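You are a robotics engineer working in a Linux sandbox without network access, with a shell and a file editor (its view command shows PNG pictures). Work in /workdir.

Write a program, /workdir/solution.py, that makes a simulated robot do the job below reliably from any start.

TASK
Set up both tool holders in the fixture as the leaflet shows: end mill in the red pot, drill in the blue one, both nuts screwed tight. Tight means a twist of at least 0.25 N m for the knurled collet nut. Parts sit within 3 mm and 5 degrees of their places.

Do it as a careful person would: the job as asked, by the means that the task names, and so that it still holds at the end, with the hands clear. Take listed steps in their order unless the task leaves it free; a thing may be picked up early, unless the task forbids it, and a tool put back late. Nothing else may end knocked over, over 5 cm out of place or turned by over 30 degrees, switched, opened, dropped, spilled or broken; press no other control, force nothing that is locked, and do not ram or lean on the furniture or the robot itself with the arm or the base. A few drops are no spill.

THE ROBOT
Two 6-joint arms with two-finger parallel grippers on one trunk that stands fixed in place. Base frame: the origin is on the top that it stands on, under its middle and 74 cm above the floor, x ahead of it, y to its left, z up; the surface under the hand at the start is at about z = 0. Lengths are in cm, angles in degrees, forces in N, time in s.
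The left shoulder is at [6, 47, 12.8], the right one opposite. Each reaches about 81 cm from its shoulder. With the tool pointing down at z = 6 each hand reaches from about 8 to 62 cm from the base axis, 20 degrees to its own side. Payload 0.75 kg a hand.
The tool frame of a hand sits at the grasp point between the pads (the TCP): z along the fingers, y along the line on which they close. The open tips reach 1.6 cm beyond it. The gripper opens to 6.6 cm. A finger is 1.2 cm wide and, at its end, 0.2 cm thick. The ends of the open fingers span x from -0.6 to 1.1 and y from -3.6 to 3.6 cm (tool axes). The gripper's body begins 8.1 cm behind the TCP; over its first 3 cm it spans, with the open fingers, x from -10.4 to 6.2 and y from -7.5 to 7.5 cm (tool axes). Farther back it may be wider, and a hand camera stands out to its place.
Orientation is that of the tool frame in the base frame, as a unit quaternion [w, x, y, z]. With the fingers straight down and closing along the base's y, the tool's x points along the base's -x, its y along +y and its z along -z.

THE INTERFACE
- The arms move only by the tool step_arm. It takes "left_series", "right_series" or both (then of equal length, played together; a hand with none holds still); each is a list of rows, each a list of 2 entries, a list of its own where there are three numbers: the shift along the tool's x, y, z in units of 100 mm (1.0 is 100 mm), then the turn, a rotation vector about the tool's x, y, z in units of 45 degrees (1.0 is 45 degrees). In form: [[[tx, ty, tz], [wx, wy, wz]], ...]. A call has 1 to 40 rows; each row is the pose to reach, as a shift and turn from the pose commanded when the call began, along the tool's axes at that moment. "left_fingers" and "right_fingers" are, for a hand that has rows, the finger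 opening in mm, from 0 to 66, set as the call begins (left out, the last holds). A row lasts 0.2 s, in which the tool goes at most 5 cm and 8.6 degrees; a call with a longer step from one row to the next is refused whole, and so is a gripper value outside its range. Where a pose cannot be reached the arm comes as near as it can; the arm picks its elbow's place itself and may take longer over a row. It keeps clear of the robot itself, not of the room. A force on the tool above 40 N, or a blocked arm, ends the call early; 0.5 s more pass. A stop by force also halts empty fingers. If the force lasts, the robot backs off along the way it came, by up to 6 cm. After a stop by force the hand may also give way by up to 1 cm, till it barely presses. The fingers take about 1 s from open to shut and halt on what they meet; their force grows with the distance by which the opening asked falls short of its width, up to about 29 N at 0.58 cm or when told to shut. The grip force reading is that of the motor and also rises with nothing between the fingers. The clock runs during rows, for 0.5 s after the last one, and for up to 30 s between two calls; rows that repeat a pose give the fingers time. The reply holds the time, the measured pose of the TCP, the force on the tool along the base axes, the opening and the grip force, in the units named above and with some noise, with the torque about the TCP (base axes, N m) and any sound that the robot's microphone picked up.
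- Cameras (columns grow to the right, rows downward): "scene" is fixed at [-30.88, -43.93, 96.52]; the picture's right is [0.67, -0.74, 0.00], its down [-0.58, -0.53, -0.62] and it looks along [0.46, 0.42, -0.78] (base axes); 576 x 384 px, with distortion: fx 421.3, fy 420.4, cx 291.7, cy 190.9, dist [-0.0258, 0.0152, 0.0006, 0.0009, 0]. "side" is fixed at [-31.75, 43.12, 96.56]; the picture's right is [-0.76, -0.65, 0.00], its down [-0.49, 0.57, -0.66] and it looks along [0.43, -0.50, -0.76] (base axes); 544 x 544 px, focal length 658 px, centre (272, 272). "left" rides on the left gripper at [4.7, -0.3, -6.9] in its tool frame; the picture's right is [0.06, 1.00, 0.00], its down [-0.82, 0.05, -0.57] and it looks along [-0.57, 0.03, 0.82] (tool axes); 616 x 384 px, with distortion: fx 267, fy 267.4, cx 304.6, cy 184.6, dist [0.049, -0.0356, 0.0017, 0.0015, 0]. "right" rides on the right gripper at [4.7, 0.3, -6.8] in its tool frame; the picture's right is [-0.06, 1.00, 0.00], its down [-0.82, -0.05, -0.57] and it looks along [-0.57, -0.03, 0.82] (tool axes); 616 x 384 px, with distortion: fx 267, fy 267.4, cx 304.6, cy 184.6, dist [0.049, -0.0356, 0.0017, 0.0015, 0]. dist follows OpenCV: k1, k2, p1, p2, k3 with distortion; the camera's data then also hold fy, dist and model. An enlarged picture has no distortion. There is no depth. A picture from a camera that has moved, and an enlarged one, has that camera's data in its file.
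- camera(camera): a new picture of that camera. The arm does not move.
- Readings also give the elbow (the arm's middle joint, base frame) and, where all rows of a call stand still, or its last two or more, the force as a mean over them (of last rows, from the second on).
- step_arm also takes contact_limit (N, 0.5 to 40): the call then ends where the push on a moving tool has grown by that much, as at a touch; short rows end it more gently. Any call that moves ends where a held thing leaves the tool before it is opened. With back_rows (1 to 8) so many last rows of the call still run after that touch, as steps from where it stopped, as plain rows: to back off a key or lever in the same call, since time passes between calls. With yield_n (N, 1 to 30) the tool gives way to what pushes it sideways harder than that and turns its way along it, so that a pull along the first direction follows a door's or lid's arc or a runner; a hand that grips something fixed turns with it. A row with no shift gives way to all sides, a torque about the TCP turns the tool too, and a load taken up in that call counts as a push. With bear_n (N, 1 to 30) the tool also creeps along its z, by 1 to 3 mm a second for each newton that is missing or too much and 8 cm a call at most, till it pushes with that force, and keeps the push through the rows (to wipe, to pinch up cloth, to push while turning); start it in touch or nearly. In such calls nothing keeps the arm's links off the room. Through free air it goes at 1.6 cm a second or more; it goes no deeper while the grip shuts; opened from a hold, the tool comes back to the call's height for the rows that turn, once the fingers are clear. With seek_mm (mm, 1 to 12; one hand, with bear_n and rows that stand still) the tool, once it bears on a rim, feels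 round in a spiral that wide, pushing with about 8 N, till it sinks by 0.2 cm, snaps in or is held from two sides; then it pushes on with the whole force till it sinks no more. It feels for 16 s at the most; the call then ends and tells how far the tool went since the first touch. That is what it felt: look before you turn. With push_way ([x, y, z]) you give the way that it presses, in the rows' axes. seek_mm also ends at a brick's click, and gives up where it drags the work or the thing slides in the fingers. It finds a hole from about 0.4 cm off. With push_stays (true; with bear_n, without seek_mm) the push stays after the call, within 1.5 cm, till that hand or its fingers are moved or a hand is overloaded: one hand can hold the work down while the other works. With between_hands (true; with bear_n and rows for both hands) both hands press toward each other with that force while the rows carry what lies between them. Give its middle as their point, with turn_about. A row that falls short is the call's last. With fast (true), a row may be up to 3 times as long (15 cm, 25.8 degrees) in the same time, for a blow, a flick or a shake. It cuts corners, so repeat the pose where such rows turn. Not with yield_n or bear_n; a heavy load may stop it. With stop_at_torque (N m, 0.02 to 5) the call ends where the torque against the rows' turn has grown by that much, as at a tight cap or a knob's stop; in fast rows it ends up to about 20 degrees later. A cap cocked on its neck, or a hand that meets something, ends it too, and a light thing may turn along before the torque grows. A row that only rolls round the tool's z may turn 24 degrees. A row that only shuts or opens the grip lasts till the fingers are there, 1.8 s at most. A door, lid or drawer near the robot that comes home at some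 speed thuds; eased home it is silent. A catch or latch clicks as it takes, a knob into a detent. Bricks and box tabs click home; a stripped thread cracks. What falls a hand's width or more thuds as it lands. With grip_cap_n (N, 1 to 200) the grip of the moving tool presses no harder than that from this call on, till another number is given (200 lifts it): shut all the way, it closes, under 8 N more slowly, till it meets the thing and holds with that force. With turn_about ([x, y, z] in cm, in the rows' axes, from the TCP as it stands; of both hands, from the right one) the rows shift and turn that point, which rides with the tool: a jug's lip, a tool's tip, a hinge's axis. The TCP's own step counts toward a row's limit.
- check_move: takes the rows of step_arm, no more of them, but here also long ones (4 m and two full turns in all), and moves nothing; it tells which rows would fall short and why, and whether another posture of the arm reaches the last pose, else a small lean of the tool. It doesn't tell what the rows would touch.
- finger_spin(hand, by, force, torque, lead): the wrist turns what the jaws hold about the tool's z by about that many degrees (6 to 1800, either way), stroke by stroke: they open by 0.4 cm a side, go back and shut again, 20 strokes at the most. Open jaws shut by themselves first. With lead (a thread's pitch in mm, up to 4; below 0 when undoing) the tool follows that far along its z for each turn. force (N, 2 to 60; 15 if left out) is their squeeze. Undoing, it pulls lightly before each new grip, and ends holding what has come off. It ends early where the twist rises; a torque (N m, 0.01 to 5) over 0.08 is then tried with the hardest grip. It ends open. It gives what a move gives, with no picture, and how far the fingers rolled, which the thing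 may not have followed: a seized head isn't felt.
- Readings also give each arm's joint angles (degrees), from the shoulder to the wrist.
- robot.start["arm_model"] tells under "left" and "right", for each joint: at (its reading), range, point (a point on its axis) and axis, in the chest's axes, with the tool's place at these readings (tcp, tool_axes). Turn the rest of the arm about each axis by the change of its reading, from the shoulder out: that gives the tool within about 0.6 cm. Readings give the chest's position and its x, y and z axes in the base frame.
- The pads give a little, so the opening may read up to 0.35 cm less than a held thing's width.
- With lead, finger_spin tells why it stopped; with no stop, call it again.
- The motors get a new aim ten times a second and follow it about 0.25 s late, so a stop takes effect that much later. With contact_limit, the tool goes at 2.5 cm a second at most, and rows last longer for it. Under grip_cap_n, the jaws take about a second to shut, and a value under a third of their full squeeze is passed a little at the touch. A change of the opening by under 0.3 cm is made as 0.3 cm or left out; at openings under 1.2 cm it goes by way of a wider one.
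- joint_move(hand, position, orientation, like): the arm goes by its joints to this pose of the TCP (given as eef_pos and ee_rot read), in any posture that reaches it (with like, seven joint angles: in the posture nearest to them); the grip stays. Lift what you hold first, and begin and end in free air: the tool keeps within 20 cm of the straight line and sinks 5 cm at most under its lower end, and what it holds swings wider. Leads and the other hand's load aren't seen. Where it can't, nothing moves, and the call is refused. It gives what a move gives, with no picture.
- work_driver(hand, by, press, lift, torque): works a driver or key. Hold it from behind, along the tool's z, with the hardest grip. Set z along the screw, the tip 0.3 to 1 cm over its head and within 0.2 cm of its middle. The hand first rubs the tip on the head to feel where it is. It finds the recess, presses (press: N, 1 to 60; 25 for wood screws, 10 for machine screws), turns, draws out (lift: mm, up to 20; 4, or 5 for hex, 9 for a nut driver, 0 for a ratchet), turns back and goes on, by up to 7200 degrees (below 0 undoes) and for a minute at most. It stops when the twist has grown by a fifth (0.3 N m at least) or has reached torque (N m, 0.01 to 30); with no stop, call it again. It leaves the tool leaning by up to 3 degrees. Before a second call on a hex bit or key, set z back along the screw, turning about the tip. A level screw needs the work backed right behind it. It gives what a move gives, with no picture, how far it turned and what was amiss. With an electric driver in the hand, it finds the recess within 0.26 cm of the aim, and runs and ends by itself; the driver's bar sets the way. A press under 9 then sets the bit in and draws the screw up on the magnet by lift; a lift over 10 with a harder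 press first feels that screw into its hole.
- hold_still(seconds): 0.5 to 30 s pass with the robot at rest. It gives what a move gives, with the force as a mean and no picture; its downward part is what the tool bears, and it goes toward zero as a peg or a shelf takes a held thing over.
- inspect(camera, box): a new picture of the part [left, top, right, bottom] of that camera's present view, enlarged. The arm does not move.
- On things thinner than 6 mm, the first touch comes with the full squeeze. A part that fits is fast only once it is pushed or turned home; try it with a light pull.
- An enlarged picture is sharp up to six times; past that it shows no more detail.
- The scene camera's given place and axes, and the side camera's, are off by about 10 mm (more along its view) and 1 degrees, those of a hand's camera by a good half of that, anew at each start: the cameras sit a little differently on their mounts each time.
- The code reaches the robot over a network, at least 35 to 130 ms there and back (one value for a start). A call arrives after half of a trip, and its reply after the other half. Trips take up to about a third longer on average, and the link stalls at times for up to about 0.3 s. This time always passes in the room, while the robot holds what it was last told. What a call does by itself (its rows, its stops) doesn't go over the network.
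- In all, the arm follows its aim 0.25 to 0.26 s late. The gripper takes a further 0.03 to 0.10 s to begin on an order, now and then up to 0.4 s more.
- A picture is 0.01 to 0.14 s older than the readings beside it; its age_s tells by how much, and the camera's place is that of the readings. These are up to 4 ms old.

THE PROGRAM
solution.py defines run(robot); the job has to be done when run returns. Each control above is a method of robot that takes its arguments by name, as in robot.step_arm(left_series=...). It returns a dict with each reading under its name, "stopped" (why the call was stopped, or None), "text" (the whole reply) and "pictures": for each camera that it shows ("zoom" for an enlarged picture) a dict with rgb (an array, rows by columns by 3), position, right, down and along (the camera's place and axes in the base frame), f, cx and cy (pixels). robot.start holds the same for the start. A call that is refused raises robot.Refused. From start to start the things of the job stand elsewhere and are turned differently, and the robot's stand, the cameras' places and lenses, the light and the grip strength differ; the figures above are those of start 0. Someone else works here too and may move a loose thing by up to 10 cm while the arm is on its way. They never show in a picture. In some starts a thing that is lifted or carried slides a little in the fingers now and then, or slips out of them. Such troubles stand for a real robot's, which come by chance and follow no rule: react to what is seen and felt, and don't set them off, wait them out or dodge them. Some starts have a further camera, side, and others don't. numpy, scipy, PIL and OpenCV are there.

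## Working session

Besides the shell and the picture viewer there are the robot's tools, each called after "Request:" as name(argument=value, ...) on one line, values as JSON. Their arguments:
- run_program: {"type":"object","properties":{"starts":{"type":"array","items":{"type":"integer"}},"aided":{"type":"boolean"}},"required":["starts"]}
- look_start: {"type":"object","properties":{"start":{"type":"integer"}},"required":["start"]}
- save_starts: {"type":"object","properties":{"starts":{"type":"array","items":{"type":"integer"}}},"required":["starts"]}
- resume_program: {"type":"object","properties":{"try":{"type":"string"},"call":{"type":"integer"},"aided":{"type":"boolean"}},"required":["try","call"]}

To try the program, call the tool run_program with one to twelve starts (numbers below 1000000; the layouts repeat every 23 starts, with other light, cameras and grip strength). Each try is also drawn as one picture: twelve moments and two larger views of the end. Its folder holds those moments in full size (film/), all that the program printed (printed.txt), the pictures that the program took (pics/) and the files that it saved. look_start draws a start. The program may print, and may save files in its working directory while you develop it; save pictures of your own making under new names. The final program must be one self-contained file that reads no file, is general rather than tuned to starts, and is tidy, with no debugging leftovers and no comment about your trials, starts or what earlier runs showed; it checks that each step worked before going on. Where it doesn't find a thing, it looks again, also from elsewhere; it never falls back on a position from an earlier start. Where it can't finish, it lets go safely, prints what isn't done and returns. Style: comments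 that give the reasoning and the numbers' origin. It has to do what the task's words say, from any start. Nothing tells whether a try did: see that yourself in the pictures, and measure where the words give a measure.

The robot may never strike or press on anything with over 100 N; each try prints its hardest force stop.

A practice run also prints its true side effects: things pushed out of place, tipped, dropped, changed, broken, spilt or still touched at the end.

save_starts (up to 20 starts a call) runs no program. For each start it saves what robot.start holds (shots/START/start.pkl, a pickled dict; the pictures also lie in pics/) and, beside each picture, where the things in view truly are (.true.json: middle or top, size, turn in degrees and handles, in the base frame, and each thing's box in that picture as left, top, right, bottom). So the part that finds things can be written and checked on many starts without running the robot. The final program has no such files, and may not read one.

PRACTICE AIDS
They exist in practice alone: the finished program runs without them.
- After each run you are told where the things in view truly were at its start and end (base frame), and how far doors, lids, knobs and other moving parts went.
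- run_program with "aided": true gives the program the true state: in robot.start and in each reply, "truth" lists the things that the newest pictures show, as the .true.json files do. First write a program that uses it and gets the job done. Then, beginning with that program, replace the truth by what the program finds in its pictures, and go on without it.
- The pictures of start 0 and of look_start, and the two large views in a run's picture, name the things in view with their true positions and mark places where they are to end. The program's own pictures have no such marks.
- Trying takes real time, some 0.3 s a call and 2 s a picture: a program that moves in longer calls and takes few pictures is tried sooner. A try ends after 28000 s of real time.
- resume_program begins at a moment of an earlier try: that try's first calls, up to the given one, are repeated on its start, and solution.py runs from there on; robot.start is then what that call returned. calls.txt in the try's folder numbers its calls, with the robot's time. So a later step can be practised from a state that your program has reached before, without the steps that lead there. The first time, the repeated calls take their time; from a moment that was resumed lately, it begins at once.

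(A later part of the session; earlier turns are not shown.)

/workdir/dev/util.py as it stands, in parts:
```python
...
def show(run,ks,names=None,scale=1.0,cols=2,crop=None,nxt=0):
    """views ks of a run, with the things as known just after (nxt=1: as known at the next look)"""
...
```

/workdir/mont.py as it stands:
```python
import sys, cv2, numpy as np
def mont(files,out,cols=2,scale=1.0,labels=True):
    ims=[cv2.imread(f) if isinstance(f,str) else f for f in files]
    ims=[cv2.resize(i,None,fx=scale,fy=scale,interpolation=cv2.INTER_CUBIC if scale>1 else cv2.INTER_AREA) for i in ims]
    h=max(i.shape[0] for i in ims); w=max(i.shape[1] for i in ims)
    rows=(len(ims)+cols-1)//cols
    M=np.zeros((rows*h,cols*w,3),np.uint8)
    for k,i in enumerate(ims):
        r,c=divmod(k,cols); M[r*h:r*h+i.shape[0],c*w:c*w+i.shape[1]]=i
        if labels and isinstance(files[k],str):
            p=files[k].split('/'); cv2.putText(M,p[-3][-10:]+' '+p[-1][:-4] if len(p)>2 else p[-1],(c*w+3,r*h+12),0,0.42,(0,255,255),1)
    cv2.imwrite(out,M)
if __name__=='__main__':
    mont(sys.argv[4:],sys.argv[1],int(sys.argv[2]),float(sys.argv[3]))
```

```bash
cd /workdir; for s in 144 145 152; do echo == $s; grep -B12 -A7 "!! step_arm stopped in row . (right hand): the held" runs/043_start$s/log.txt | cut -c1-200; done
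```

```text
== 144
[338  824.3 c  188] look 88 right tcp [ 19.09 -18.11  31.28] q [ 61. -14.  90.   6.  94. -71.] anch True (0.87, 258, 0.04)
[339  827.5 c  189]   go r v 20 tcp [  9.76 -16.89  26.3 ] err [ 0.14 -0.02 -0.03] dq [-0.3  -0.1   0.13  0.04 -0.2  -0.13] F [-2.  8.  4.] M -0.18
[340  827.5 c  189] look 89 right tcp [  9.76 -16.81  26.32] q [105. -20. 112. -37.  82.  10.] anch True (0.9, 261, 0.06)
[340  827.5 c  189] inspect ('blue', 'nut') True [-0.05 -0.02 13.88] tilt 0.9 yaw -4 (0.73, 353, 0.05) ag 0.69 TRUE foot 13.8 off 0.6 tilt 0 yaw 15 fix [15.5, -6.8] -90.0
[340  827.5 c  189] CHECKPOINT red_nut call 340
[340  827.5 c  191] choose ('red', 'nut') True right (1.4, 4.12, 0.9) open 6.1 foot [0.35 0.   2.1 ] slant 0.0 side 0.0
[341  832.7 c  191]   go r v 20.0 tcp [ 20.79 -28.65  11.09] err [ 0.    0.03 -0.09] dq [ 0.16  0.34 -0.12 -0.16  0.09  0.19] F [-0.  1.  6.] M -0.03
[342  832.7 c  191] look 90 right tcp [ 20.77 -28.59  11.1 ] q [ 52. -18. 132.  -2.  69.  -1.] anch False (0.85, 26, 0.14)
[342  832.7 c  191] confirm True [ 20.57 -28.91   2.1 ] tilt 0.1 (0.68, 192, 0.03) TRUE d [-0.77 -0.19  0.  ] tilt 0
[343  835.4 c  191]   go r v 7 tcp [ 20.77 -28.76   4.39] err [-0.03 -0.11 -0.01] dq [-0.18 -0.28  0.31  0.12 -0.18 -0.18] F [0. 1. 4.] M 0.01
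[343  835.4 c  191] settle 0.13 miss [ 0.03  0.1  -0.19] n 0
[344  837.1 c  191] fingers [0] -> 4.12 27.4 z 4.38
[345  839.6 c  191] !! step_arm stopped in row 6 (right hand): the held thing left the tool; the commanded pose is now the measured one []
[345  839.6 c  191]   go r v 8 tcp [ 20.69 -28.74   7.53] err [-0.06  0.02  0.14] dq [ 0.05 -0.41  0.05  0.13  0.09 -0.17] F [ 1. -1. -0.] M 0.01
[345  839.6 c  191] PRINT the right arm was stopped (stopped in row 6 (right hand): the held thing left the tool; the commanded pose is now the measured one)
[346  840.5 c  191] fingers [0] -> 0.0 21.3 z 7.53
[347  841.5 c  191] fingers [0.4] -> 0.4 0.0 z 7.52
[348  842.9 c  191] fingers [5.1] -> 5.1 0.1 z 7.51
[348  842.9 c  191] PRINT the nut for the red pot slipped out of the fingers
[349  843.9 c  191] fingers [6.1] -> 6.11 0.1 z 7.51
== 145
[302  657.4 c  124] CHECKPOINT red_nut call 302
[302  657.4 c  125] choose ('red', 'nut') True right (1.4, 4.12, 0.9) open 6.1 foot [0.35 0.   2.1 ] slant 0.0 side 0.0
[303  664.3 c  125]   go r v 20.0 tcp [ 16.39 -20.41  11.3 ] err [0.01 0.   0.12] dq [-0.11  0.19 -0.44  0.15  0.68 -0.33] F [4. 7. 2.] M 0.06
[304  664.3 c  126] look 73 right tcp [ 16.39 -20.46  11.27] q [ 66.  -9. 123.   6.  67.  39.] anch True (0.89, 99, 0.08)
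[304  664.3 c  126] confirm True [ 16.09 -20.61   2.12] tilt 0.1 (0.71, 191, 0.01) TRUE d [-0.19  0.51 -0.02] tilt 0
[305  667.0 c  126]   go r v 7 tcp [ 16.16 -20.46   4.27] err [-0.22 -0.02 -0.15] dq [ 0.42 -0.11  0.48 -0.03 -0.59  0.43] F [-0.  2.  6.] M 0.04
[306  668.0 c  126] nudge   go by [-0.4   0.12  0.    0.   -0.32 -0.38] way [-1.  1.  1. -1. -1. -1.] tcp [ 16.38 -20.56   4.09]
[306  668.0 c  126] settle 0.14 miss [0.01 0.13 0.13] n 1
[307  669.7 c  126] fingers [0] -> 4.0 32.1 z 4.08
[308  671.5 c  126]   go r v 8 tcp [ 16.5  -20.39   7.11] err [0.1  0.09 0.03] dq [ 0.02  0.04 -0.11 -0.24 -0.16  0.21] F [ 0. -0. -8.] M -0.05
[309  671.5 c  126] look 74 right tcp [ 16.49 -20.41   7.09] q [ 67.  -6. 128.   6.  57.  40.] anch False (0.74, 35, 0.12)
[309  671.5 c  126] measure foot [0.31 0.04 2.01] slant 0.1 side 0.0 | [ 16.21 -20.52   5.08] tilt 0.4 alike 1* w 4.0 TRUE d [-0.2   0.52  0.02] tilt 0
[310  674.2 c  127] !! step_arm stopped in row 5 (right hand): the held thing left the tool; the commanded pose is now the measured one []
[310  674.2 c  127]   go r v 15 tcp [ 16.89 -19.37  16.26] err [  3.53 -19.72  -6.75] dq [-12.43 -36.34  61.45  -0.52 -25.45  40.89] F [1. 3. 2.] M 0.03
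[310  674.2 c  127] PRINT the right arm was stopped (stopped in row 5 (right hand): the held thing left the tool; the commanded pose is now the measured one)
[311  675.0 c  127] fingers [0] -> 0.0 24.7 z 16.25
[312  675.9 c  127] fingers [0.4] -> 0.39 0.2 z 16.24
[313  677.3 c  127] fingers [5.1] -> 5.13 0.0 z 16.23
[313  677.3 c  127] PRINT the nut for the red pot slipped out of the fingers
[314  678.4 c  127] fingers [6.1] -> 6.14 0.1 z 16.23
== 152
[305  726.6 c  134]   go r v 20 tcp [ 10.69 -15.17  26.03] err [ 0.01  0.17 -0.17] dq [-0.09  0.41 -0.06  0.1  -0.21  0.01] F [0. 8. 5.] M -0.07
[306  726.6 c  134] look 78 right tcp [ 10.71 -15.19  26.01] q [ 92. -23. 112. -19.  68. -48.] anch True (0.85, 252, 0.03)
[306  726.6 c  134] inspect ('blue', 'nut') True [ 0.01 -0.04 13.9 ] tilt 0.9 yaw 5 (0.73, 355, 0.01) ag 0.55 TRUE foot 13.8 off 0.1 tilt 0 yaw 21 fix [13.0, -4.0] -90.0
[306  726.6 c  134] CHECKPOINT red_nut call 306
[306  726.6 c  136] choose ('red', 'nut') True right (1.4, 4.12, 0.9) open 6.1 foot [0.35 0.   2.1 ] slant 0.0 side 0.0
[307  732.3 c  136]   go r v 20.0 tcp [ 16.   -24.14  11.12] err [-0.01  0.06 -0.06] dq [-0.05  0.19 -0.04  0.19 -0.09  0.05] F [0. 1. 5.] M 0.03
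[308  732.3 c  136] look 79 right tcp [ 16.02 -24.15  11.12] q [ 67. -16. 130.  -2.  66.   2.] anch True (0.85, 110, 0.16)
[308  732.3 c  136] confirm True [ 15.89 -24.52   2.08] tilt 0.3 (0.7, 192, 0.01) TRUE d [-0.18 -0.08  0.02] tilt 0
[309  735.0 c  136]   go r v 7 tcp [ 15.89 -24.15   4.43] err [-0.13  0.06  0.05] dq [ 0.47 -0.08 -0.03 -0.21  0.1   0.77] F [0. 2. 4.] M -0.02
[310  736.0 c  136] nudge   go by [ 0.    0.54  0.   -0.5  -0.24  0.29] way [ 1.  1.  1. -1. -1.  0.] tcp [ 16.   -24.25   4.07]
[310  736.0 c  136] settle 0.07 miss [0.02 0.05 0.1 ] n 1
[311  737.7 c  136] fingers [0] -> 4.02 31.3 z 4.02
[312  740.0 c  136] !! step_arm stopped in row 6 (right hand): the held thing left the tool; the commanded pose is now the measured one []
[312  740.0 c  136]   go r v 8 tcp [ 16.04 -24.26   7.09] err [0.07 0.01 0.07] dq [-0.29 -0.23  0.06  0.24 -0.16 -0.5 ] F [-1.  0.  0.] M 0.0
[312  740.0 c  136] PRINT the right arm was stopped (stopped in row 6 (right hand): the held thing left the tool; the commanded pose is now the measured one)
[313  740.8 c  136] fingers [0] -> 0.0 24.6 z 7.09
[314  741.9 c  136] fingers [0.4] -> 0.4 0.0 z 7.09
[315  743.3 c  136] fingers [5.1] -> 5.14 0.0 z 7.10
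[315  743.3 c  136] PRINT the nut for the red pot slipped out of the fingers
[316  744.3 c  136] fingers [6.1] -> 6.13 0.0 z 7.11
```

```bash
cd /workdir; for f in runs/0{28,31,33,34,42,43}_start*/log.txt; do grep -H "!! step_arm.*left the tool" $f | sed 's/: the held.*//' | while read l; do n=$(echo "$l" | grep -o '\[ *[0-9]* ' | head -1); echo "$l" | cut -c1-110; done; grep -H "slipped out" $f | cut -c1-120; done
```

```text
runs/028_start8/log.txt:[ 77  216.9 c   61] !! step_arm stopped in row 8 (left hand)
runs/028_start8/log.txt:[ 94  250.0 c   67] !! step_arm stopped in row 18 (left hand)
runs/028_start8/log.txt:[ 80  220.5 c   61] PRINT the holder for the blue pot slipped out of the fingers
runs/028_start8/log.txt:[ 97  253.3 c   67] PRINT the holder for the blue pot slipped out of the fingers
runs/031_start30/log.txt:[ 90  277.6 c  109] !! step_arm stopped in row 7 (left hand)
runs/031_start30/log.txt:[102  303.6 c  117] !! step_arm stopped in row 6 (left hand)
runs/031_start30/log.txt:[105  306.8 c  117] PRINT the holder for the red pot slipped out of the fingers
runs/031_start33/log.txt:[ 76  223.5 c   75] !! step_arm stopped in row 9 (left hand)
runs/031_start33/log.txt:[ 79  226.6 c   75] PRINT the holder for the blue pot slipped out of the fingers
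runs/033_start35/log.txt:[ 79  250.4 c   78] !! step_arm stopped in row 7 (left hand)
runs/033_start35/log.txt:[ 82  253.4 c   78] PRINT the holder for the red pot slipped out of the fingers
runs/034_start47/log.txt:[ 42  167.2 c   94] !! step_arm stopped in row 1 (left hand)
runs/034_start47/log.txt:[102  301.1 c  111] !! step_arm stopped in row 33 (left hand)
runs/034_start47/log.txt:[ 45  170.4 c   94] PRINT the holder for the blue pot slipped out of the fingers
runs/034_start47/log.txt:[105  304.3 c  111] PRINT the holder for the red pot slipped out of the fingers
runs/034_start61/log.txt:[335  745.3 c  156] !! step_arm stopped in row 4 (right hand)
runs/034_start61/log.txt:[338  748.3 c  156] PRINT the nut for the red pot slipped out of the fingers
runs/043_start144/log.txt:[345  839.6 c  191] !! step_arm stopped in row 6 (right hand)
runs/043_start144/log.txt:[348  842.9 c  191] PRINT the nut for the red pot slipped out of the fingers
runs/043_start145/log.txt:[310  674.2 c  127] !! step_arm stopped in row 5 (right hand)
runs/043_start145/log.txt:[313  677.3 c  127] PRINT the nut for the red pot slipped out of the fingers
runs/043_start152/log.txt:[312  740.0 c  136] !! step_arm stopped in row 6 (right hand)
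runs/043_start152/log.txt:[315  743.3 c  136] PRINT the nut for the red pot slipped out of the fingers
```

```bash
cd /workdir; grep -B16 -A22 "has not gone in straight" runs/043_start141/log.txt | cut -c1-200; echo; grep -B5 -A6 "no clear way" runs/043_start153/log.txt | cut -c1-200
```

```text
[ 77  241.4 c   82]   go l v 7 tcp [15.02  8.33  3.48] err [-0.07 -0.12 -0.04] dq [-0.14  0.1  -0.06 -0.11 -0.2  -0.26] F [ 2. -1.  4.] M -0.09
[ 77  241.4 c   82] settle 0.13 miss [-0.    0.11 -0.14] n 0
[ 78  242.9 c   82] fingers [0] -> 4.53 33.2 z 3.40
[ 79  244.9 c   82]   go l v 8 tcp [15.26  8.41  6.28] err [ 0.16  0.01 -0.1 ] dq [ 0.08  0.07  0.02  0.29 -0.25  0.07] F [  1.  -0. -12.] M 0.1
[ 80  244.9 c   82] look 25 left tcp [15.15  8.52  6.29] q [-65.  17. 102. -23.  71. 166.] anch False (0.75, 48, 0.12)
[ 80  244.9 c   83] measure foot [-6.66  0.01  5.18] slant -59.5 side 0.0 | [ 8.49 12.62  3.13] tilt 75.0 alike 1* w 4.53 TRUE d [-0.06  0.06  0.1 ] tilt 76
[ 81  253.6 c   83]   go l v 15 tcp [14.35  0.59 19.21] err [ 0.17 -0.   -0.36] dq [ 0.07  0.38 -0.17  0.47 -0.02  0.18] F [-8. 10. -7.] M 0.15
[ 82  253.6 c   84] look 26 left tcp [14.29  0.6  19.12] q [-59.  29.  73. -57. 101. -68.] anch False (0.22, 156, 0.57)
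[ 82  253.6 c   85] measure foot [-6.66  0.    5.18] slant -59.5 side 0.0 | [13.29  0.41 10.74] tilt 0.5 alike 2* w 4.53 TRUE d [-1.65 -0.18  1.21] tilt 52
[ 82  253.6 c   85] settle 0.18 miss [-0.17 -0.05  0.46] n 0
[ 83  258.9 c   85]   go l v 2 tcp [14.43  0.65 15.36] err [ 0.14  0.05 -0.02] dq [ 0.08 -0.03 -0.15  0.4   0.03 -0.14] F [ 1.  0. -2.] M -0.14
[ 83  258.9 c   85] lower 3.74 short -0.02 tcp [14.43  0.65 15.36] F [1.2, 0.1, -1.9]
[ 84  261.4 c   85]   go l v 3 tcp [14.36  0.61 11.66] err [-0.07 -0.04  0.37] dq [-0.03 -0.31 -0.06 -0.31  0.19  0.16] F [ 1. -1.  3.] M -0.24
[ 84  261.4 c   85] lower 4.08 short 0.37 tcp [14.36  0.61 11.66] F [0.7, -0.8, 2.8]
[ 85  261.4 c   85] look 27 left tcp [14.32  0.62 11.59] q [-59.  34.  80. -56.  94. -58.] anch False (0.33, 130, 0.3)
[ 85  261.4 c   86] measure foot [0.77 0.01 9.26] slant -0.0 side 0.1 | [ 6.2  -1.22  7.47] tilt 58.8 alike 1* w 4.53 TRUE d [-0.08  0.18  0.19] tilt 59
[ 85  261.4 c   86] PRINT the holder for the red pot has not gone in straight
[ 86  263.3 c   86] fingers [0] -> 4.53 32.9 z 11.63
[ 87  266.3 c   86]   go l v 5 tcp [14.47  0.76 14.36] err [ 0.14  0.11 -0.25] dq [ 0.09  0.12 -0.03  0.61 -0.05 -0.17] F [  7. -12.  -8.] M -0.2
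[ 88  266.3 c   86] look 28 left tcp [14.43  0.75 14.26] q [-57.  28.  86. -60.  89. -45.] anch False (0.23, 13, 0.07)
[ 88  266.3 c   87] measure foot [0.77 0.03 9.25] slant -0.0 side -0.0 | [ 6.49 -2.06 10.34] tilt 60.5 alike 1* w 4.53 TRUE d [-0.13  0.13  0.28] tilt 61
[ 89  271.5 c   87]   go l v 15 tcp [13.29 -0.39 20.31] err [ 0.01  0.   -0.14] dq [ 0.    0.01  0.25  0.03 -0.2   0.03] F [  3. -18.  -1.] M 0.01
[ 90  271.5 c   87] look 29 left tcp [13.2  -0.44 20.31] q [-80.  24.  60.  -1.  97.  -2.] anch False (0.32, 124, 0.11)
[ 90  271.5 c   88] measure foot [0.79 0.02 9.26] slant 0.1 side 0.0 | [13.04  0.35 11.05] tilt 0.1 alike 2* w 4.53 TRUE d [-0.15  0.27  0.1 ] tilt 0
[ 90  271.5 c   88] settle 0.09 miss [0.08 0.02 0.15] n 0
[ 91  277.6 c   88]   go l v 2 tcp [13.21 -0.42 16.21] err [ 0.01  0.01 -0.05] dq [-0.03  0.2  -0.24  0.12  0.33  0.19] F [ 0. -2.  0.] M 0.04
[ 91  277.6 c   88] lower 4.05 short -0.05 tcp [13.21 -0.42 16.21] F [0.5, -2.1, 0.1]
[ 92  280.1 c   88]   go l v 3 tcp [13.64 -0.58 12.41] err [ 0.43 -0.16  0.26] dq [ 0.38 -0.21 -0.15  0.26 -0.46  0.29] F [ 2. -6.  1.] M 0.01
[ 92  280.1 c   88] lower 4.06 short 0.26 tcp [13.64 -0.58 12.41] F [2.2, -6.2, 1.2]
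[ 93  280.1 c   89] look 30 left tcp [13.32 -0.37 12.28] q [-80.  25.  74.  -1.  82.  -2.] anch True (0.75, 118, 0.27)
[ 93  280.1 c   89] measure foot [-0.05 -0.03  9.16] slant -5.9 side 0.2 | [13.29 -0.45  3.12] tilt 6.0 alike 1* w 4.53 TRUE d [0.13 0.08 0.16] tilt 2
[ 94  282.4 c   89] fingers [4.9] -> 4.86 1.0 z 12.25
[ 95  283.4 c   89] fingers [5.6] -> 5.55 0.0 z 12.18
[ 96  285.8 c   89]   go l v 10 tcp [13.18 -0.45 19.83] err [-0.18 -0.13  0.51] dq [-0.23  0.03 -1.03 -0.01  0.68 -0.1 ] F [-2. 13. -6.] M -0.01
[ 97  291.0 c   90]   go l v 20.0 tcp [41.34 43.64 30.38] err [-0.1  -0.03 -0.18] dq [ 0.14 -0.28  0.7  -0.37 -0.42  0.1 ] F [-0. -0.  2.] M 0.04
[ 97  291.0 c   90] turning_plan room 2.3 sweep 90
[ 98  296.3 c   90]   go r v 20.0 tcp [12.83  0.48 22.6 ] err [-0.12 -0.19  0.2 ] dq [ 0.04 -0.27  0.05  0.18  0.41 -0.37] F [ 3. 19.  7.] M 0.01
[ 99  296.3 c   90] shift_fixture [13.43 -4.42] -92.4 TRUE [(array([13.3, -4.4,  5. ]), 0, -92.0)]
[ 99  296.3 c   90] look 31 right tcp [12.84  0.53 22.56] q [ 82.  26.  54.   2. 100. -38.] anch True (0.79, 167, 0.15)

[ 94  286.9 c  102] settle 0.04 miss [ 0.03  0.02 -0.05] n 1
[ 95  288.6 c  102] fingers [0] -> 4.55 28.4 z 2.63
[ 96  290.4 c  102]   go l v 8 tcp [32.09 35.44  5.35] err [-0.02  0.16 -0.28] dq [ 0.22  0.64 -0.07 -0.22  0.02 -0.12] F [  1.   3. -12.] M -0.24
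[ 97  290.4 c  102] look 32 left tcp [32.09 35.42  5.31] q [ -58.   -1.  146.   72.   52. -126.] anch False (0.0, 0, 0.0)
[ 97  290.4 c  102] measure foot [-4.86 -0.02  6.96] slant -39.5 side 0.0 | [39.91 38.62  4.53] tilt 89.3 alike 1* w 4.55 TRUE d [ 0.68 -0.21  0.2 ] tilt 90
[ 97  290.4 c  107] PRINT no clear way for the left arm
[ 98  296.0 c  107] fingers [0] -> 4.55 28.7 z 5.48
[ 99  296.0 c  107] look 33 left tcp [32.2  35.27  5.46] q [ -58.   -1.  146.   72.   52. -126.] anch False (0.0, 0, 0.0)
[ 99  296.0 c  108] measure foot [-4.85 -0.03  6.97] slant -39.5 side 0.0 | [40.03 38.46  4.69] tilt 89.4 alike 2* w 4.55 TRUE d [ 0.66 -0.26  0.14] tilt 90
[100  307.8 c  111]   go l v 15 tcp [13.04  1.3  18.87] err [ 0.11  0.12 -0.79] dq [-0.07  0.53  0.41  0.76 -0.23 -0.07] F [ 0. -1. -0.] M -0.16
[101  307.8 c  111] look 34 left tcp [13.01  1.27 18.83] q [ -72.    4.  101.  -31.   48. -117.] anch True (0.83, 63, 0.1)
[101  307.8 c  111] measure foot [-4.86 -0.04  6.97] slant -39.5 side 0.0 | [12.81  0.82 10.34] tilt 1.2 alike 2 w 4.55 TRUE d [0.33 0.01 0.11] tilt 1
```

```bash
cd /workdir; grep -B14 -A16 "has not gone in straight" runs/043_start153/log.txt | grep -v nudge | cut -c1-200; echo; grep -B12 -A8 "cannot be lined" runs/043_start141/log.txt | cut -c1-200
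```

```text
[193  463.2 c  132] look 60 right tcp [12.74 -8.09 21.35] q [80.  7. 84. -1. 90.  2.] anch True (0.88, 223, 0.02)
[193  463.2 c  132] measure foot [ 0.35 -0.01  4.68] slant -0.1 side 0.1 | [12.63 -8.43 16.66] tilt 0.4 alike 2 w 0.65 TRUE d [ 0.24 -0.06  0.04] tilt 1
[198  468.4 c  132] settle 0.06 miss [-0.05  0.02 -0.  ] n 5
[199  471.2 c  132]   go r v 2 tcp [12.84 -8.07 19.46] err [-0.04  0.07  0.08] dq [ 0.    0.22 -0.45  0.14  0.39 -0.04] F [ 1. -1.  5.] M 0.02
[199  471.2 c  132] lower 1.97 short 0.08 tcp [12.84 -8.07 19.46] F [1.3, -0.8, 4.6]
[200  472.7 c  132]   go r v 3 tcp [12.83 -8.08 18.5 ] err [-0.   -0.    0.02] dq [ 0.02 -0.02 -0.01 -0.03  0.02  0.09] F [ 1. -0.  5.] M 0.01
[200  472.7 c  132] lower 0.98 short 0.02 tcp [12.83 -8.08 18.5 ] F [1.0, -0.1, 5.4]
[201  472.7 c  132] look 61 right tcp [12.81 -8.03 18.49] q [80.  8. 89. -1. 84.  3.] anch True (0.87, 199, 0.02)
[201  472.7 c  133] measure foot [ 1.19 -0.03  4.71] slant 11.4 side -0.0 | [12.55 -9.17 13.78] tilt 11.3 alike 1* w 0.65 TRUE d [ 0.25 -0.    0.2 ] tilt 1
[201  472.7 c  133] PRINT the drill has not gone in straight
[202  474.3 c  133] fingers [0] -> 0.65 29.0 z 18.44
[203  476.7 c  133]   go r v 5 tcp [12.76 -7.98 22.77] err [-0.06  0.11  0.32] dq [ 0.01 -0.11 -0.47  0.21  0.13 -0.  ] F [ 1. -1. -5.] M 0.0
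[204  476.7 c  133] look 62 right tcp [12.71 -7.93 22.77] q [80.  7. 81. -1. 92.  3.] anch True (0.9, 241, 0.01)
[204  476.7 c  134] measure foot [ 0.37 -0.03  4.73] slant 0.6 side 0.2 | [12.64 -8.23 18.04] tilt 0.2 alike 2* w 0.65 TRUE d [ 0.25 -0.06  0.06] tilt 0
[205  479.4 c  134]   go r v 15 tcp [12.91 -8.22 22.62] err [ 0.08 -0.08  0.09] dq [-0.17 -0.17  0.05  0.08  0.06 -0.16] F [ 2. 12.  3.] M -0.04
[206  479.4 c  134] look 63 right tcp [12.85 -8.18 22.62] q [80.  7. 82. -1. 91.  2.] anch True (0.89, 240, 0.02)
[206  479.4 c  134] measure foot [ 0.37 -0.03  4.73] slant 0.6 side 0.2 | [12.78 -8.48 17.88] tilt 0.2 alike 2 w 0.65 TRUE d [ 0.31 -0.11  0.12] tilt 0
[206  479.4 c  134] settle 0.04 miss [-0.02  0.03 -0.  ] n 0
[207  481.4 c  134]   go r v 3 tcp [13.08 -8.21 21.49] err [ 0.23 -0.03  0.25] dq [-0.14 -0.04 -0.43 -0.37  0.39 -0.12] F [2. 9. 4.] M 0.06
[207  481.4 c  134] lower 1.38 short 0.25 tcp [13.08 -8.21 21.49] F [2.3, 9.1, 4.0]
[208  481.4 c  135] look 64 right tcp [13.04 -8.16 21.5 ] q [80.  7. 84. -1. 89.  2.] anch True (0.87, 232, 0.04)
[208  481.4 c  135] measure foot [ 0.37 -0.02  4.73] slant 0.6 side 0.2 | [12.99 -8.44 16.76] tilt 0.4 alike 2 w 0.65 TRUE d [ 0.23 -0.04  0.04] tilt 0
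[210  483.6 c  135] settle 0.06 miss [-0.    0.06  0.14] n 2
[211  486.3 c  135]   go r v 2 tcp [12.85 -8.13 19.45] err [0.04 0.04 0.02] dq [-0.03  0.31 -0.44 -0.02  0.48  0.04] F [-0. -1.  4.] M 0.02

[333  740.3 c  131] look 78 right tcp [13.63  0.1  17.71] q [81. 24. 66.  2. 90. -2.] anch True (0.89, 141, 0.03)
[333  740.3 c  131] measure foot [0.22 0.01 2.17] slant -0.5 side 0.1 | [13.58 -0.15 15.54] tilt 0.4 alike 2 w 4.08 TRUE d [-0.18 -0.06 -0.04] tilt 1
[334  741.6 c  131] nudge   go by [ 0.    0.    0.    0.   -0.57  0.  ] way [ 1. -1.  1.  1. -1.  1.] tcp [13.54  0.14 17.74]
[335  742.6 c  131] nudge   go by [ 0.    0.    0.   -0.23 -0.5   0.  ] way [ 1. -1.  1. -0. -1.  1.] tcp [13.59  0.25 17.76]
[336  743.6 c  131] nudge   go by [ 0.    0.    0.   -0.15 -0.15  0.  ] way [ 1. -1.  1. -1. -1.  1.] tcp [13.65  0.49 17.8 ]
[337  744.6 c  131] nudge   go by [ 0.   -0.4   0.49 -0.09  0.    0.  ] way [ 1. -1.  1. -1. -1.  1.] tcp [13.74  0.42 17.75]
[338  745.6 c  131] nudge   go by [ 0.   -0.3   0.36  0.21  0.    0.  ] way [ 1. -0.  0.  0. -1.  1.] tcp [13.74  0.37 17.78]
[339  746.6 c  131] nudge   go by [ 0.   -0.19  0.24  0.23  0.    0.  ] way [ 1. -1.  1.  1. -1.  1.] tcp [13.55  0.18 17.86]
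[340  747.6 c  131] nudge   go by [ 0.    0.    0.   -0.23 -0.29  0.  ] way [ 1. -1.  1. -0. -0.  1.] tcp [13.55  0.17 17.88]
[341  748.6 c  131] nudge   go by [ 0.   0.   0.  -0.2 -0.3  0. ] way [ 1. -1.  1. -1. -0.  1.] tcp [13.67  0.17 17.91]
[342  749.6 c  131] nudge   go by [ 0.    0.    0.    0.12 -0.24  0.  ] way [ 1. -1.  1.  0. -1.  1.] tcp [13.74  0.4  17.95]
[342  749.6 c  131] settle 0.19 miss [-0.1  -0.15 -0.23] n 9
[342  749.6 c  131] PRINT the nut for the red pot cannot be lined up
[343  750.4 c  131] fingers [0] -> 4.08 33.1 z 17.96
[344  753.2 c  131]   go r v 5 tcp [13.64  0.41 23.99] err [-0.09  0.    0.03] dq [-0.04 -0.12  0.14  0.36 -0.13  0.21] F [ -3. -18. -10.] M 0.02
[345  753.2 c  131] look 79 right tcp [13.66  0.41 23.99] q [ 81.  25.  53.   2. 100.  -2.] anch True (0.88, 145, 0.02)
[345  753.2 c  132] measure foot [0.22 0.01 2.17] slant -0.5 side 0.1 | [13.63  0.24 21.82] tilt 1.8 alike 2 w 4.08 TRUE d [-0.12 -0.   -0.02] tilt 2
[346  755.2 c  132]   go r v 15 tcp [13.64  0.36 23.53] err [-0.02  0.05  0.36] dq [ 0.04 -0.49  0.09 -0.02 -0.45  0.26] F [-0. -2.  0.] M 0.02
[347  755.2 c  132] look 80 right tcp [13.67  0.38 23.52] q [ 81.  25.  52.   2. 101.  -2.] anch True (0.9, 145, 0.04)
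[347  755.2 c  132] measure foot [0.23 0.01 2.17] slant -0.5 side 0.1 | [13.64  0.17 21.35] tilt 0.7 alike 2 w 4.08 TRUE d [-0.13 -0.05 -0.05] tilt 0
[347  755.2 c  132] settle 0.09 miss [-0.02 -0.09 -0.  ] n 0
```

```bash
cd /workdir/dev; python3 - <<'E'
from util import *
cv2.imwrite('/workdir/v/a.png',show('043_start141',[25,26,27,28],names=['holder','fixture']))
E
grep -n "def repeats" -A22 ../src/30_vision.py; grep -n "def as_if" -A12 ../src/30_vision.py
```

```text
165:    def repeats(self, earlier, thing):
166-        """Whether a held thing shows just where it did in an earlier view. In any light, its
167-        texture then matches 1.5 to 3 times as well as when the one picture is shifted by 4 px."""
168-        shown = self.as_map(thing.cast(self.eye, rotate(self.T, self.rays))[0]) < self.cover - 0.5
169-        mask = cv2.resize(shown.astype(np.float32), tuple(self.size), interpolation=cv2.INTER_NEAREST)
170-        now, then = (view.texture * mask[..., None] for view in (self, earlier))
171-        shifts = (0, 1, -1, 2, -2, 4, -4, 8, -8)
172-        matches = np.array([(now * np.roll(then, shift, 0)).sum() for shift in shifts])
173-        return matches.argmax() == 0 and matches[0] > 1.3 * matches[5:].max()
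174-
175-    def edge_offsets(self, uv, normals, reach):
176-        """Distance along each normal to the likeliest edge within reach px, nan for none."""
177-        steps = np.arange(-reach - 1, reach + 1.01, 0.5)
178-        lines = uv[:, None] + normals[:, None] * steps[:, None]
179-        aside = normals[:, None, ::-1] * (1.5, -1.5)
180-        profile = sum(cv2.remap(self.smooth, (lines + k * aside).astype(np.float32), None,
181-                                cv2.INTER_LINEAR, borderMode=cv2.BORDER_REPLICATE)
182-                      for k in (-1, 0, 1)) / 3
183-        slope = np.linalg.norm(profile[:, 2:] - profile[:, :-2], axis=2)
184-        before, here, after = slope[:, :-2], slope[:, 1:-1], slope[:, 2:]
185-        peak = (here >= before) & (here > after) & (here > self.faint)
186-        merit = peak * np.minimum(here, 20) * np.exp(-0.5 * (steps[2:-2] / (0.6 * reach)) ** 2)
187-        best = np.arange(len(uv)), merit.argmax(1)
41:    def as_if(self, other):
42-        """This picture as if taken where the other was. A held part shows alike from anywhere."""
43-        twin = copy(self)
44-        twin.tool, twin.T, twin.eye = other.tool, other.T, other.eye
45-        return twin
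46-
47-    def project(self, points):
48-        """Pixels of points given in the camera's frame."""
49-        return self.f * points[..., :2] / np.maximum(points[..., 2:], 1e-3) + self.centre
50-
51-    def cells(self, points):
52-        """Row and column of points in the half-size maps, and which lie in the picture."""
53-        uv = self.project(points)
```

View /workdir/v/a.png

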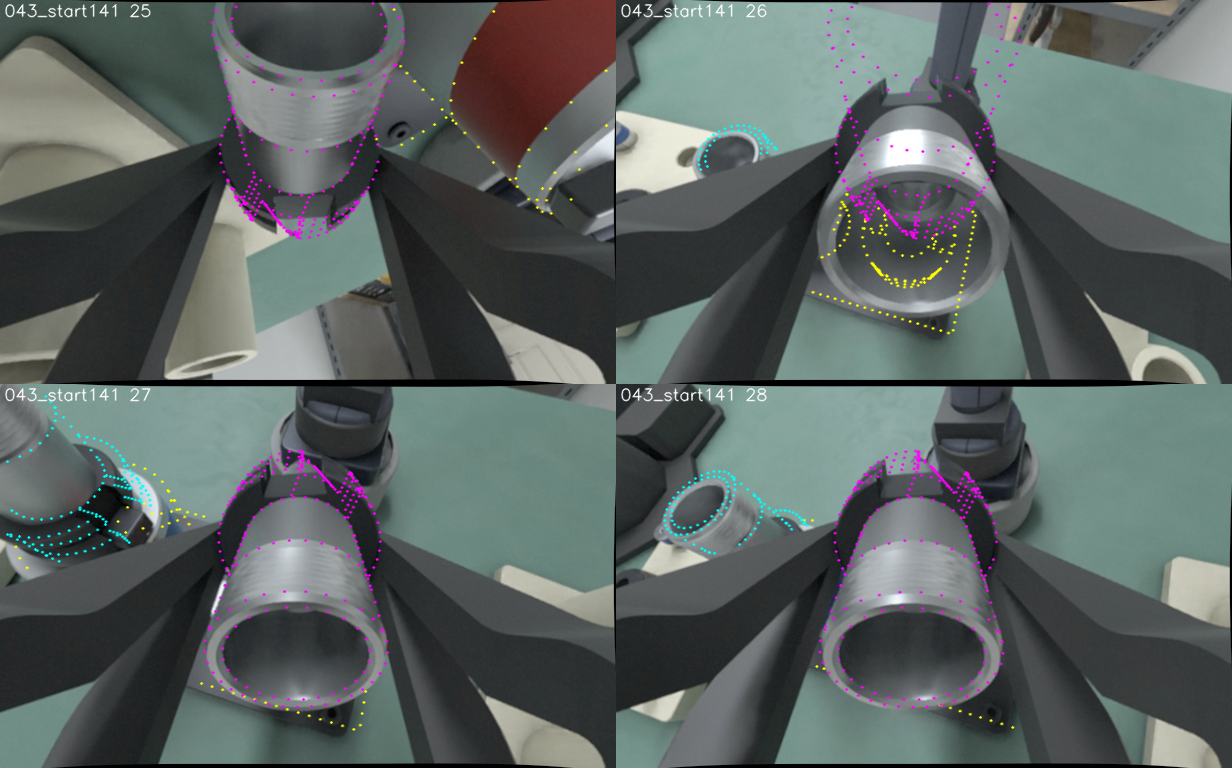

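```bash
cd /workdir/dev; grep -l "repeats\|\.texture" *.py | head; sed -n 1,40p ../src/30_vision.py; sed -n 54,164p ../src/30_vision.py
```

```text
e1.py
e2.py
sol.py
# ---------------------------------------------------------------------------------------------
# Seeing: colours say roughly where a solid is, edges say exactly where.
# ---------------------------------------------------------------------------------------------

def colour_features(rgb):
    """log(red/green), log(blue/green) and log brightness, at half size to calm the grain."""
    log = np.log(cv2.pyrDown(rgb.astype(np.float32)) + 4)
    return np.dstack([log[..., 0] - log[..., 1], log[..., 2] - log[..., 1], log.mean(-1)])


def table_colour(features, otherwise):
    """Features of the green table top, if a twentieth of the picture shows it."""
    green = (features[..., 0] < -0.14) & (features[..., 1] < 0.1) & (features[..., 2] > 3.6)
    return np.median(features[green], 0) if green.mean() > 0.05 else otherwise


class View:
    """A picture from a hand's camera, made free of distortion."""

    def __init__(self, picture, arm):
        self.arm, self.q, self.opening, self.load = arm, arm.q, arm.opening, arm.load
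        self.f, self.centre = picture['f'], np.array([picture['cx'], picture['cy']])
        self.rgb = np.ascontiguousarray(picture['rgb'])
        if picture.get('dist') is not None:
            lens, ideal = [np.array([[self.f, 0, self.centre[0]], [0, fy, self.centre[1]], [0, 0, 1]])
                           for fy in (picture['fy'], self.f)]
            self.rgb = cv2.undistort(self.rgb, lens, np.array(picture['dist'], float), None, ideal)
        self.smooth = cv2.GaussianBlur(self.rgb.astype(np.float32), (0, 0), 0.8)
        self.size = np.array(self.rgb.shape[1::-1])
        # An edge has to stand well clear of this camera's grain (grey levels per pixel).
        slope = np.linalg.norm(self.smooth[:, 2:] - self.smooth[:, :-2], axis=2) / 2
        self.faint = max(2.0, 3 * np.median(slope))
        self.place()

    def place(self):
        """Take the camera's pose from the arm's present calibration."""
        self.tool = self.arm.tool_at(self.q, self.load)
        self.T = self.tool @ self.arm.mount
        self.eye = self.T[:3, 3]

        inside = ((uv > 3) & (uv < self.size - 4)).all(-1)
        cell = (np.where(inside[..., None], uv, 0) / 2 + 0.5).astype(int)
        return cell[..., 1], cell[..., 0], inside

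    @cached_property
    def rays(self):
        vu = grid(np.arange(0, self.size[1], 2), np.arange(0, self.size[0], 2))
        return unit(np.c_[(vu[:, ::-1] - self.centre) / self.f, np.ones(len(vu))])

    def as_map(self, values):
        return values.reshape((self.size[::-1] + 1) // 2)

    @cached_property
    def cover(self):
        """Distance to the hand's own fingers in each cell, their outline widened by 4 px."""
        mount = self.arm.mount
        depth = make_fingers(self.opening).cast(mount[:3, 3], rotate(mount, self.rays))[0]
        return cv2.erode(self.as_map(np.minimum(depth, 1e3)).astype(np.float32), np.ones((5, 5)))

    def shows(self, points):
        """Which points (camera frame) are in the picture and not behind a finger."""
        row, column, inside = self.cells(points)
        return inside & (np.linalg.norm(points, axis=-1) < self.cover[row, column])

    @cached_property
    def likeness(self):
        """Log likelihood of each paint in each cell; a twentieth of the cells may be anything."""
        features = colour_features(self.rgb)
        features -= table_colour(features, self.arm.table_colour)
        maps = np.array([np.exp(-0.5 * (((features - mean) / spread) ** 2).sum(-1)) / np.prod(spread)
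                         for mean, spread in PAINTS.values()])
        return np.log(maps + 0.05 * maps[PAINT['other']] + 0.05).astype(np.float32)

    def expect(self, known):
        """Work out how much better each paint explains each cell than the known things do."""
        rays = rotate(self.T, self.rays)
        depth, paint = np.full(len(rays), 1e3), np.full(len(rays), PAINT['other'])
        for thing in known:
            hit, colour = thing.cast(self.eye, rays)
            paint = np.where(hit < depth, colour, paint)
            depth = np.minimum(hit, depth)
        paint = np.where(self.cover < self.as_map(depth), PAINT['black'], self.as_map(paint))
        # A cell is explained by what is expected within one cell of it, or, 3 less well, by
        # anything at all.
        anything = self.likeness.max(0)
        explained = anything - 3
        for index in np.unique(paint):
            near = cv2.dilate((paint == index).astype(np.uint8), np.ones((3, 3))) > 0
            like = self.likeness[index] if index < PAINT['paper'] else anything - 0.7
            explained = np.where(near, np.maximum(explained, like), explained)
        self.evidence = np.clip(self.likeness - explained, -3, 3) / 3
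        # A mirror may show any colour, so no colour tells much against it.
        self.evidence[PAINT['mirror']].clip(-0.3, None, out=self.evidence[PAINT['mirror']])
        self.depth = np.minimum(self.as_map(depth) + 0.2, self.cover)

    @cached_property
    def edge_distance(self):
        """For 8 edge directions, the distance in px from each cell to the nearest such edge."""
        gx, gy = (cv2.Sobel(self.smooth, cv2.CV_32F, *order) / 8 for order in ((1, 0), (0, 1)))
        channel = (gx * gx + gy * gy).argmax(-1)[..., None]
        gx, gy = (np.take_along_axis(g, channel, -1)[..., 0] for g in (gx, gy))
        edge = cv2.Canny((gx * 40).astype(np.int16), (gy * 40).astype(np.int16),
                         25 * self.faint, 50 * self.faint, L2gradient=True) > 0
        sector = np.arctan2(gx, -gy) / np.pi * 8
        masks = [~(edge & (np.abs(wrap(sector - k, 8)) < 0.85)) for k in range(8)]
        return np.array([cv2.distanceTransform(mask.astype(np.uint8), cv2.DIST_L2, 3)
                         for mask in masks]).clip(0, 30).astype(np.float16)

    def glimpse(self, solid, local):
        """For poses in the camera's frame: the colour evidence at the solid's 64 points, which
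        of these show, their paints, its 64 edge rows, and the area that it turns to the camera."""
        bearing = ((inverse(local)[:, :3, 3] - solid.middle) @ BEARINGS.T).argmax(1)
        points, paints, edges, area = (part[bearing] for part in solid.glimpses)
        points = place(local, points)
        row, column, seen = self.cells(points)
        seen &= np.linalg.norm(points, axis=-1) < self.depth[row, column]
        return self.evidence[paints, row, column] * seen, seen, paints, edges, area

    def rate(self, solid, poses, reach=None):
        """How well the solid fits here at each pose, from -1 to 1: by colour, and by edges
        within reach px if that is given. What is hidden or out of the picture counts 0."""
        local = inverse(self.T) @ poses
        evidence, _, _, edges, area = self.glimpse(solid, local)
        score = evidence.mean(1) * area
        if reach is None:
            return score
        points = place(local, edges[..., :3])
        row, column, seen = self.cells(points)
        seen &= np.linalg.norm(points, axis=-1) < self.depth[row, column] + 0.2
        uv = self.project(points)
        along = self.project(points + 0.01 * rotate(local, edges[..., 3:])) - uv
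        sector = np.round(heading(along) / np.pi * 8).astype(int) % 8
        uv = np.where(seen[..., None], uv + 0.5, 0).astype(int)
        near = 1 - np.minimum(self.edge_distance[sector, uv[..., 1], uv[..., 0]] / reach, 1)
        return (score + 2 * ((near - 0.25) * seen).mean(1)) / 2

    def witness(self, solid, T):
        """The best rating within 6 mm of T across the line of sight, and the pose that has it.
        Far from the fixture, an arm's calibration may be off by that much."""
        shifts = grid(*[np.linspace(-0.6, 0.6, 9)] * 2, (0,))
        poses = pose(rotate(self.T, shifts)) @ T
        scores = self.rate(solid, poses, 3) - 0.1 * np.linalg.norm(shifts, axis=1)
        return scores.max(), poses[scores.argmax()]

    @cached_property
    def texture(self):
        """The direction of the brightness slope, as a doubled angle so that its sign is lost."""
        shade = np.log(self.smooth.mean(-1) + 10)
        gx, gy = (cv2.Sobel(shade, cv2.CV_32F, *order) / 8 for order in ((1, 0), (0, 1)))
        return np.dstack([gx * gx - gy * gy, 2 * gx * gy]) / (gx * gx + gy * gy + 0.02 ** 2)[..., None]
```

```bash
cd /workdir/dev; sed -n 188,350p ../src/30_vision.py
```

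```text
        bend = np.minimum(before + after - 2 * here, -1e-6)[best]
        offset = steps[2:-2][best[1]] + 0.25 * (before - after)[best] / bend
        return np.where(merit[best] > 0, offset, np.nan)

    def edge_errors(self, solid, T, others, reach):
        """For the solid's visible edge points: px to the picture's edges, and how these change
        with a twist of the solid about its middle, along the world's axes."""
        rows = solid.outline(place(inverse(T), self.eye))
        world = place(T, rows[:, :3])
        local = place(inverse(self.T), world)
        seen = self.shows(local) if others is not None else self.cells(local)[2]
        for thing in others or ():
            seen[seen] = ~thing.hides(self.eye, world[seen])
        if not seen.any():
            return np.zeros(0), np.zeros((0, 6))
        world, local = world[seen], local[seen]
        uv = self.project(local)
        along = unit(self.project(local + 0.01 * rotate(inverse(self.T) @ T, rows[seen, 3:])) - uv)
        normals = along[:, ::-1] * (1, -1)
        slope = np.c_[normals, -(normals * local[:, :2]).sum(1) / local[:, 2]] * self.f / local[:, 2:]
        slope = rotate(self.T, slope)
        lever = world - place(T, solid.middle)
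        return self.edge_offsets(uv, normals, reach), np.c_[slope, np.cross(lever, slope)]


def nudged(solid, T, x):
    """The pose T after the twists x about the solid's middle, along the world's axes."""
    middle = pose(place(T, solid.middle))
    return middle @ twist(x) @ inverse(middle) @ T


def rate(solid, poses, views, reach=None):
    return sum(view.rate(solid, poses, reach) for view in views)


def agreement(solid, poses, views, mark):
    """The mean evidence for the paint mark (or for all) where the solid would show it, at a pose
    for each view. Near views count for far more, as small patches blur from afar."""
    evidence, seen, paints = np.array(
        [view.glimpse(solid, inverse(view.T) @ T[None])[:3] for view, T in zip(views, poses)]).swapaxes(0, 1)
    distances = np.linalg.norm([view.eye for view in views] - place(poses, solid.middle), axis=1)
    marked = seen * (30 / np.maximum(distances, 15)[:, None, None]) ** 4
    if mark is not None:
        marked *= paints == PAINT[mark]
    return (evidence * marked).sum() / (marked.sum() + 1)


def freedom(solid, T, frame, sizes):
    """A spread for the solid at T, from the sizes of its twists about another frame's axes."""
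    axes = frame[:3, :3]
    lever = place(T, solid.middle) - frame[:3, 3]
    return np.block([[axes, np.cross(axes.T, lever).T], [np.zeros((3, 3)), axes]]) * sizes


def polish(solid, poses, views, spread):
    """The best pose near the given ones, by random trials that close in on it round by round."""
    for reach, scale, keep in ((10, 1, 12), (7, 0.5, 8), (5, 0.25, 5), (4, 0.12, 3), (3, 0.06, 1)):
        parents = poses[RNG.integers(len(poses), size=400)]
        steps = RNG.normal(size=(400, 6)) @ spread.T * scale
        poses = np.concatenate([poses, nudged(solid, parents, steps)])
        scores = rate(solid, poses, views, reach)
        poses = poses[np.argsort(-scores)[:keep]]
    return poses[0], scores.max()


class Fit:
    """A solid's pose fitted to edges. The columns of spread are twists that it may be off by.

    support is the share of its visible edge points that lie within a pixel of a picture's edge,
    count their number, and weight the inverse covariance of the twist that the edges give."""

    def __init__(self, solid, guess, views, others, spread, reaches=(5, 4, 3, 2, 2)):
        prior = np.linalg.inv(spread @ spread.T)
        self.T, moved = guess, np.zeros(6)
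        for reach in reaches:
            errors, slopes = map(np.concatenate, zip(
                *[view.edge_errors(solid, self.T, others, reach) for view in views]))
            found = np.isfinite(errors)
            errors, slopes, step = errors[found], slopes[found], np.zeros(6)
            for _ in range(4):
                # Cauchy weights, as some matches are wrong. Neighbours err alike, so one point
                # is trusted to 1 px only, though it is found to about a quarter of that.
                trust = 1 / (1 + ((errors - slopes @ step) / (0.25 * reach)) ** 2)
                self.weight = slopes.T @ (trust[:, None] * slopes)
                step = np.linalg.solve(self.weight + prior, slopes.T @ (trust * errors) - prior @ moved)
            self.T, moved = nudged(solid, self.T, step), moved + step
        self.count = len(found)
        self.support = (np.abs(errors - slopes @ step) < 1).sum() / max(self.count, 1)


def likeliest(solid, fits, views, doubts):
    """The fit that explains the most edges and colours, less the doubt that goes with each.
    Three edge points in ten find some edge by chance."""
    usual = np.mean([fit.count for fit in fits]) + 1
    colours = rate(solid, np.array([fit.T for fit in fits]), views, 3) / len(views)
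    return fits[np.argmax([fit.count * (fit.support - 0.3) / usual for fit in fits] + colours - doubts)]


def overturned(solid, T):
    """The pose end for end, with the bulk of the edges left where they are."""
    return T @ about(solid.creases[:, :3].mean(0), spin(X, np.pi))


def sunk(solid, T):
    """How far the solid at T would reach below the table top."""
    return -place(T, solid.creases[:, :3])[:, 2].min()


def anyhow(solid, T, views, shift):
    """Like polish, but for a solid that may lie any way up, and some cm from T."""
    spread = np.diag([shift] * 3 + [0.7] * 3)
    return polish(solid, nudged(solid, T, RNG.normal(size=(200, 6)) @ spread), views, spread)


def tumble(solid, T, views, others, spread):
    """The best fit near T, whichever way up the solid is: a part that has fallen may lie anyhow.
    Most parts are as the first guess has them, so any other pose has to fit clearly better."""
    guesses = [T] + [anyhow(solid, T, views, 0.15 * solid.radius)[0] for _ in range(3)]
    guesses += [overturned(solid, guess) for guess in guesses]
    guesses[1:] = [polish(solid, guess @ turns_of(solid), views, spread)[0] for guess in guesses[1:]]
    fits = [Fit(solid, guess, views, others, spread / 2) for guess in guesses]
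    doubts = [0.1 * (fit.T[:3, 2] @ T[:3, 2] < 0.95) + max(sunk(solid, fit.T) - 0.5, 0) for fit in fits]
    return likeliest(solid, fits, views, doubts).T


def turns_of(solid):
    """The turns about its own axis at which a part looks different."""
    return spin(Z, np.arange(0, 180, 7.5 if solid is HOLDER else 180) * DEG)


def resting(solid, heights, tilts=(0,), yaws=1):
    """Poses with the solid's middle over the origin at these heights, leaning by these degrees."""
    height, tilt, yaw = grid(heights, tilts, np.arange(yaws) * 2 * np.pi / yaws).T
    return pose(np.outer(height, Z)) @ spin(Z, yaw) @ spin(Y, tilt * DEG) @ pose(-solid.middle)


def search(solid, rests, spots, views, spread, count=3):
    """The best few poses for a solid, trying each rest at each spot (x, y).

    Spots where the pictures show nothing new in the solid's colours are passed over."""
    paints = np.unique(solid.paints[solid.paints != PAINT['other']])
    heights = place(rests, solid.middle)[:, 2].round(1)
    novelty = [cv2.blur(view.evidence[paints].max(0), (3, 3)) for view in views]
    poses = []
    for height in np.unique(heights):
        points, hope = np.c_[spots, np.full(len(spots), height)], 0
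        for view, novel in zip(views, novelty):
            local = place(inverse(view.T), points)
            row, column, seen = view.cells(local)
            seen &= np.linalg.norm(local, axis=1) < view.depth[row, column] + solid.radius / 3
            hope = hope + novel[row, column] * seen
        best = np.argsort(-hope)[:min((hope > 0).sum(), 4000 // (heights == height).sum())]
        poses.append((pose(points[best] * (1, 1, 0))[:, None] @ rests[heights == height]).reshape(-1, 4, 4))
    poses = np.concatenate(poses)
    if not len(poses):
        return []
    scores, middles, found = rate(solid, poses, views), place(poses, solid.middle), []
    while len(found) < count and len(poses):
        near = np.linalg.norm(middles - middles[scores.argmax()], axis=1) < 0.4 * solid.radius
        T, score = polish(solid, poses[near][np.argsort(-scores[near])[:8]], views, spread)
        found.append((score, T))
        poses, scores, middles = poses[~near], scores[~near], middles[~near]
    return [T for _, T in sorted(found, key=lambda item: -item[0])]
```

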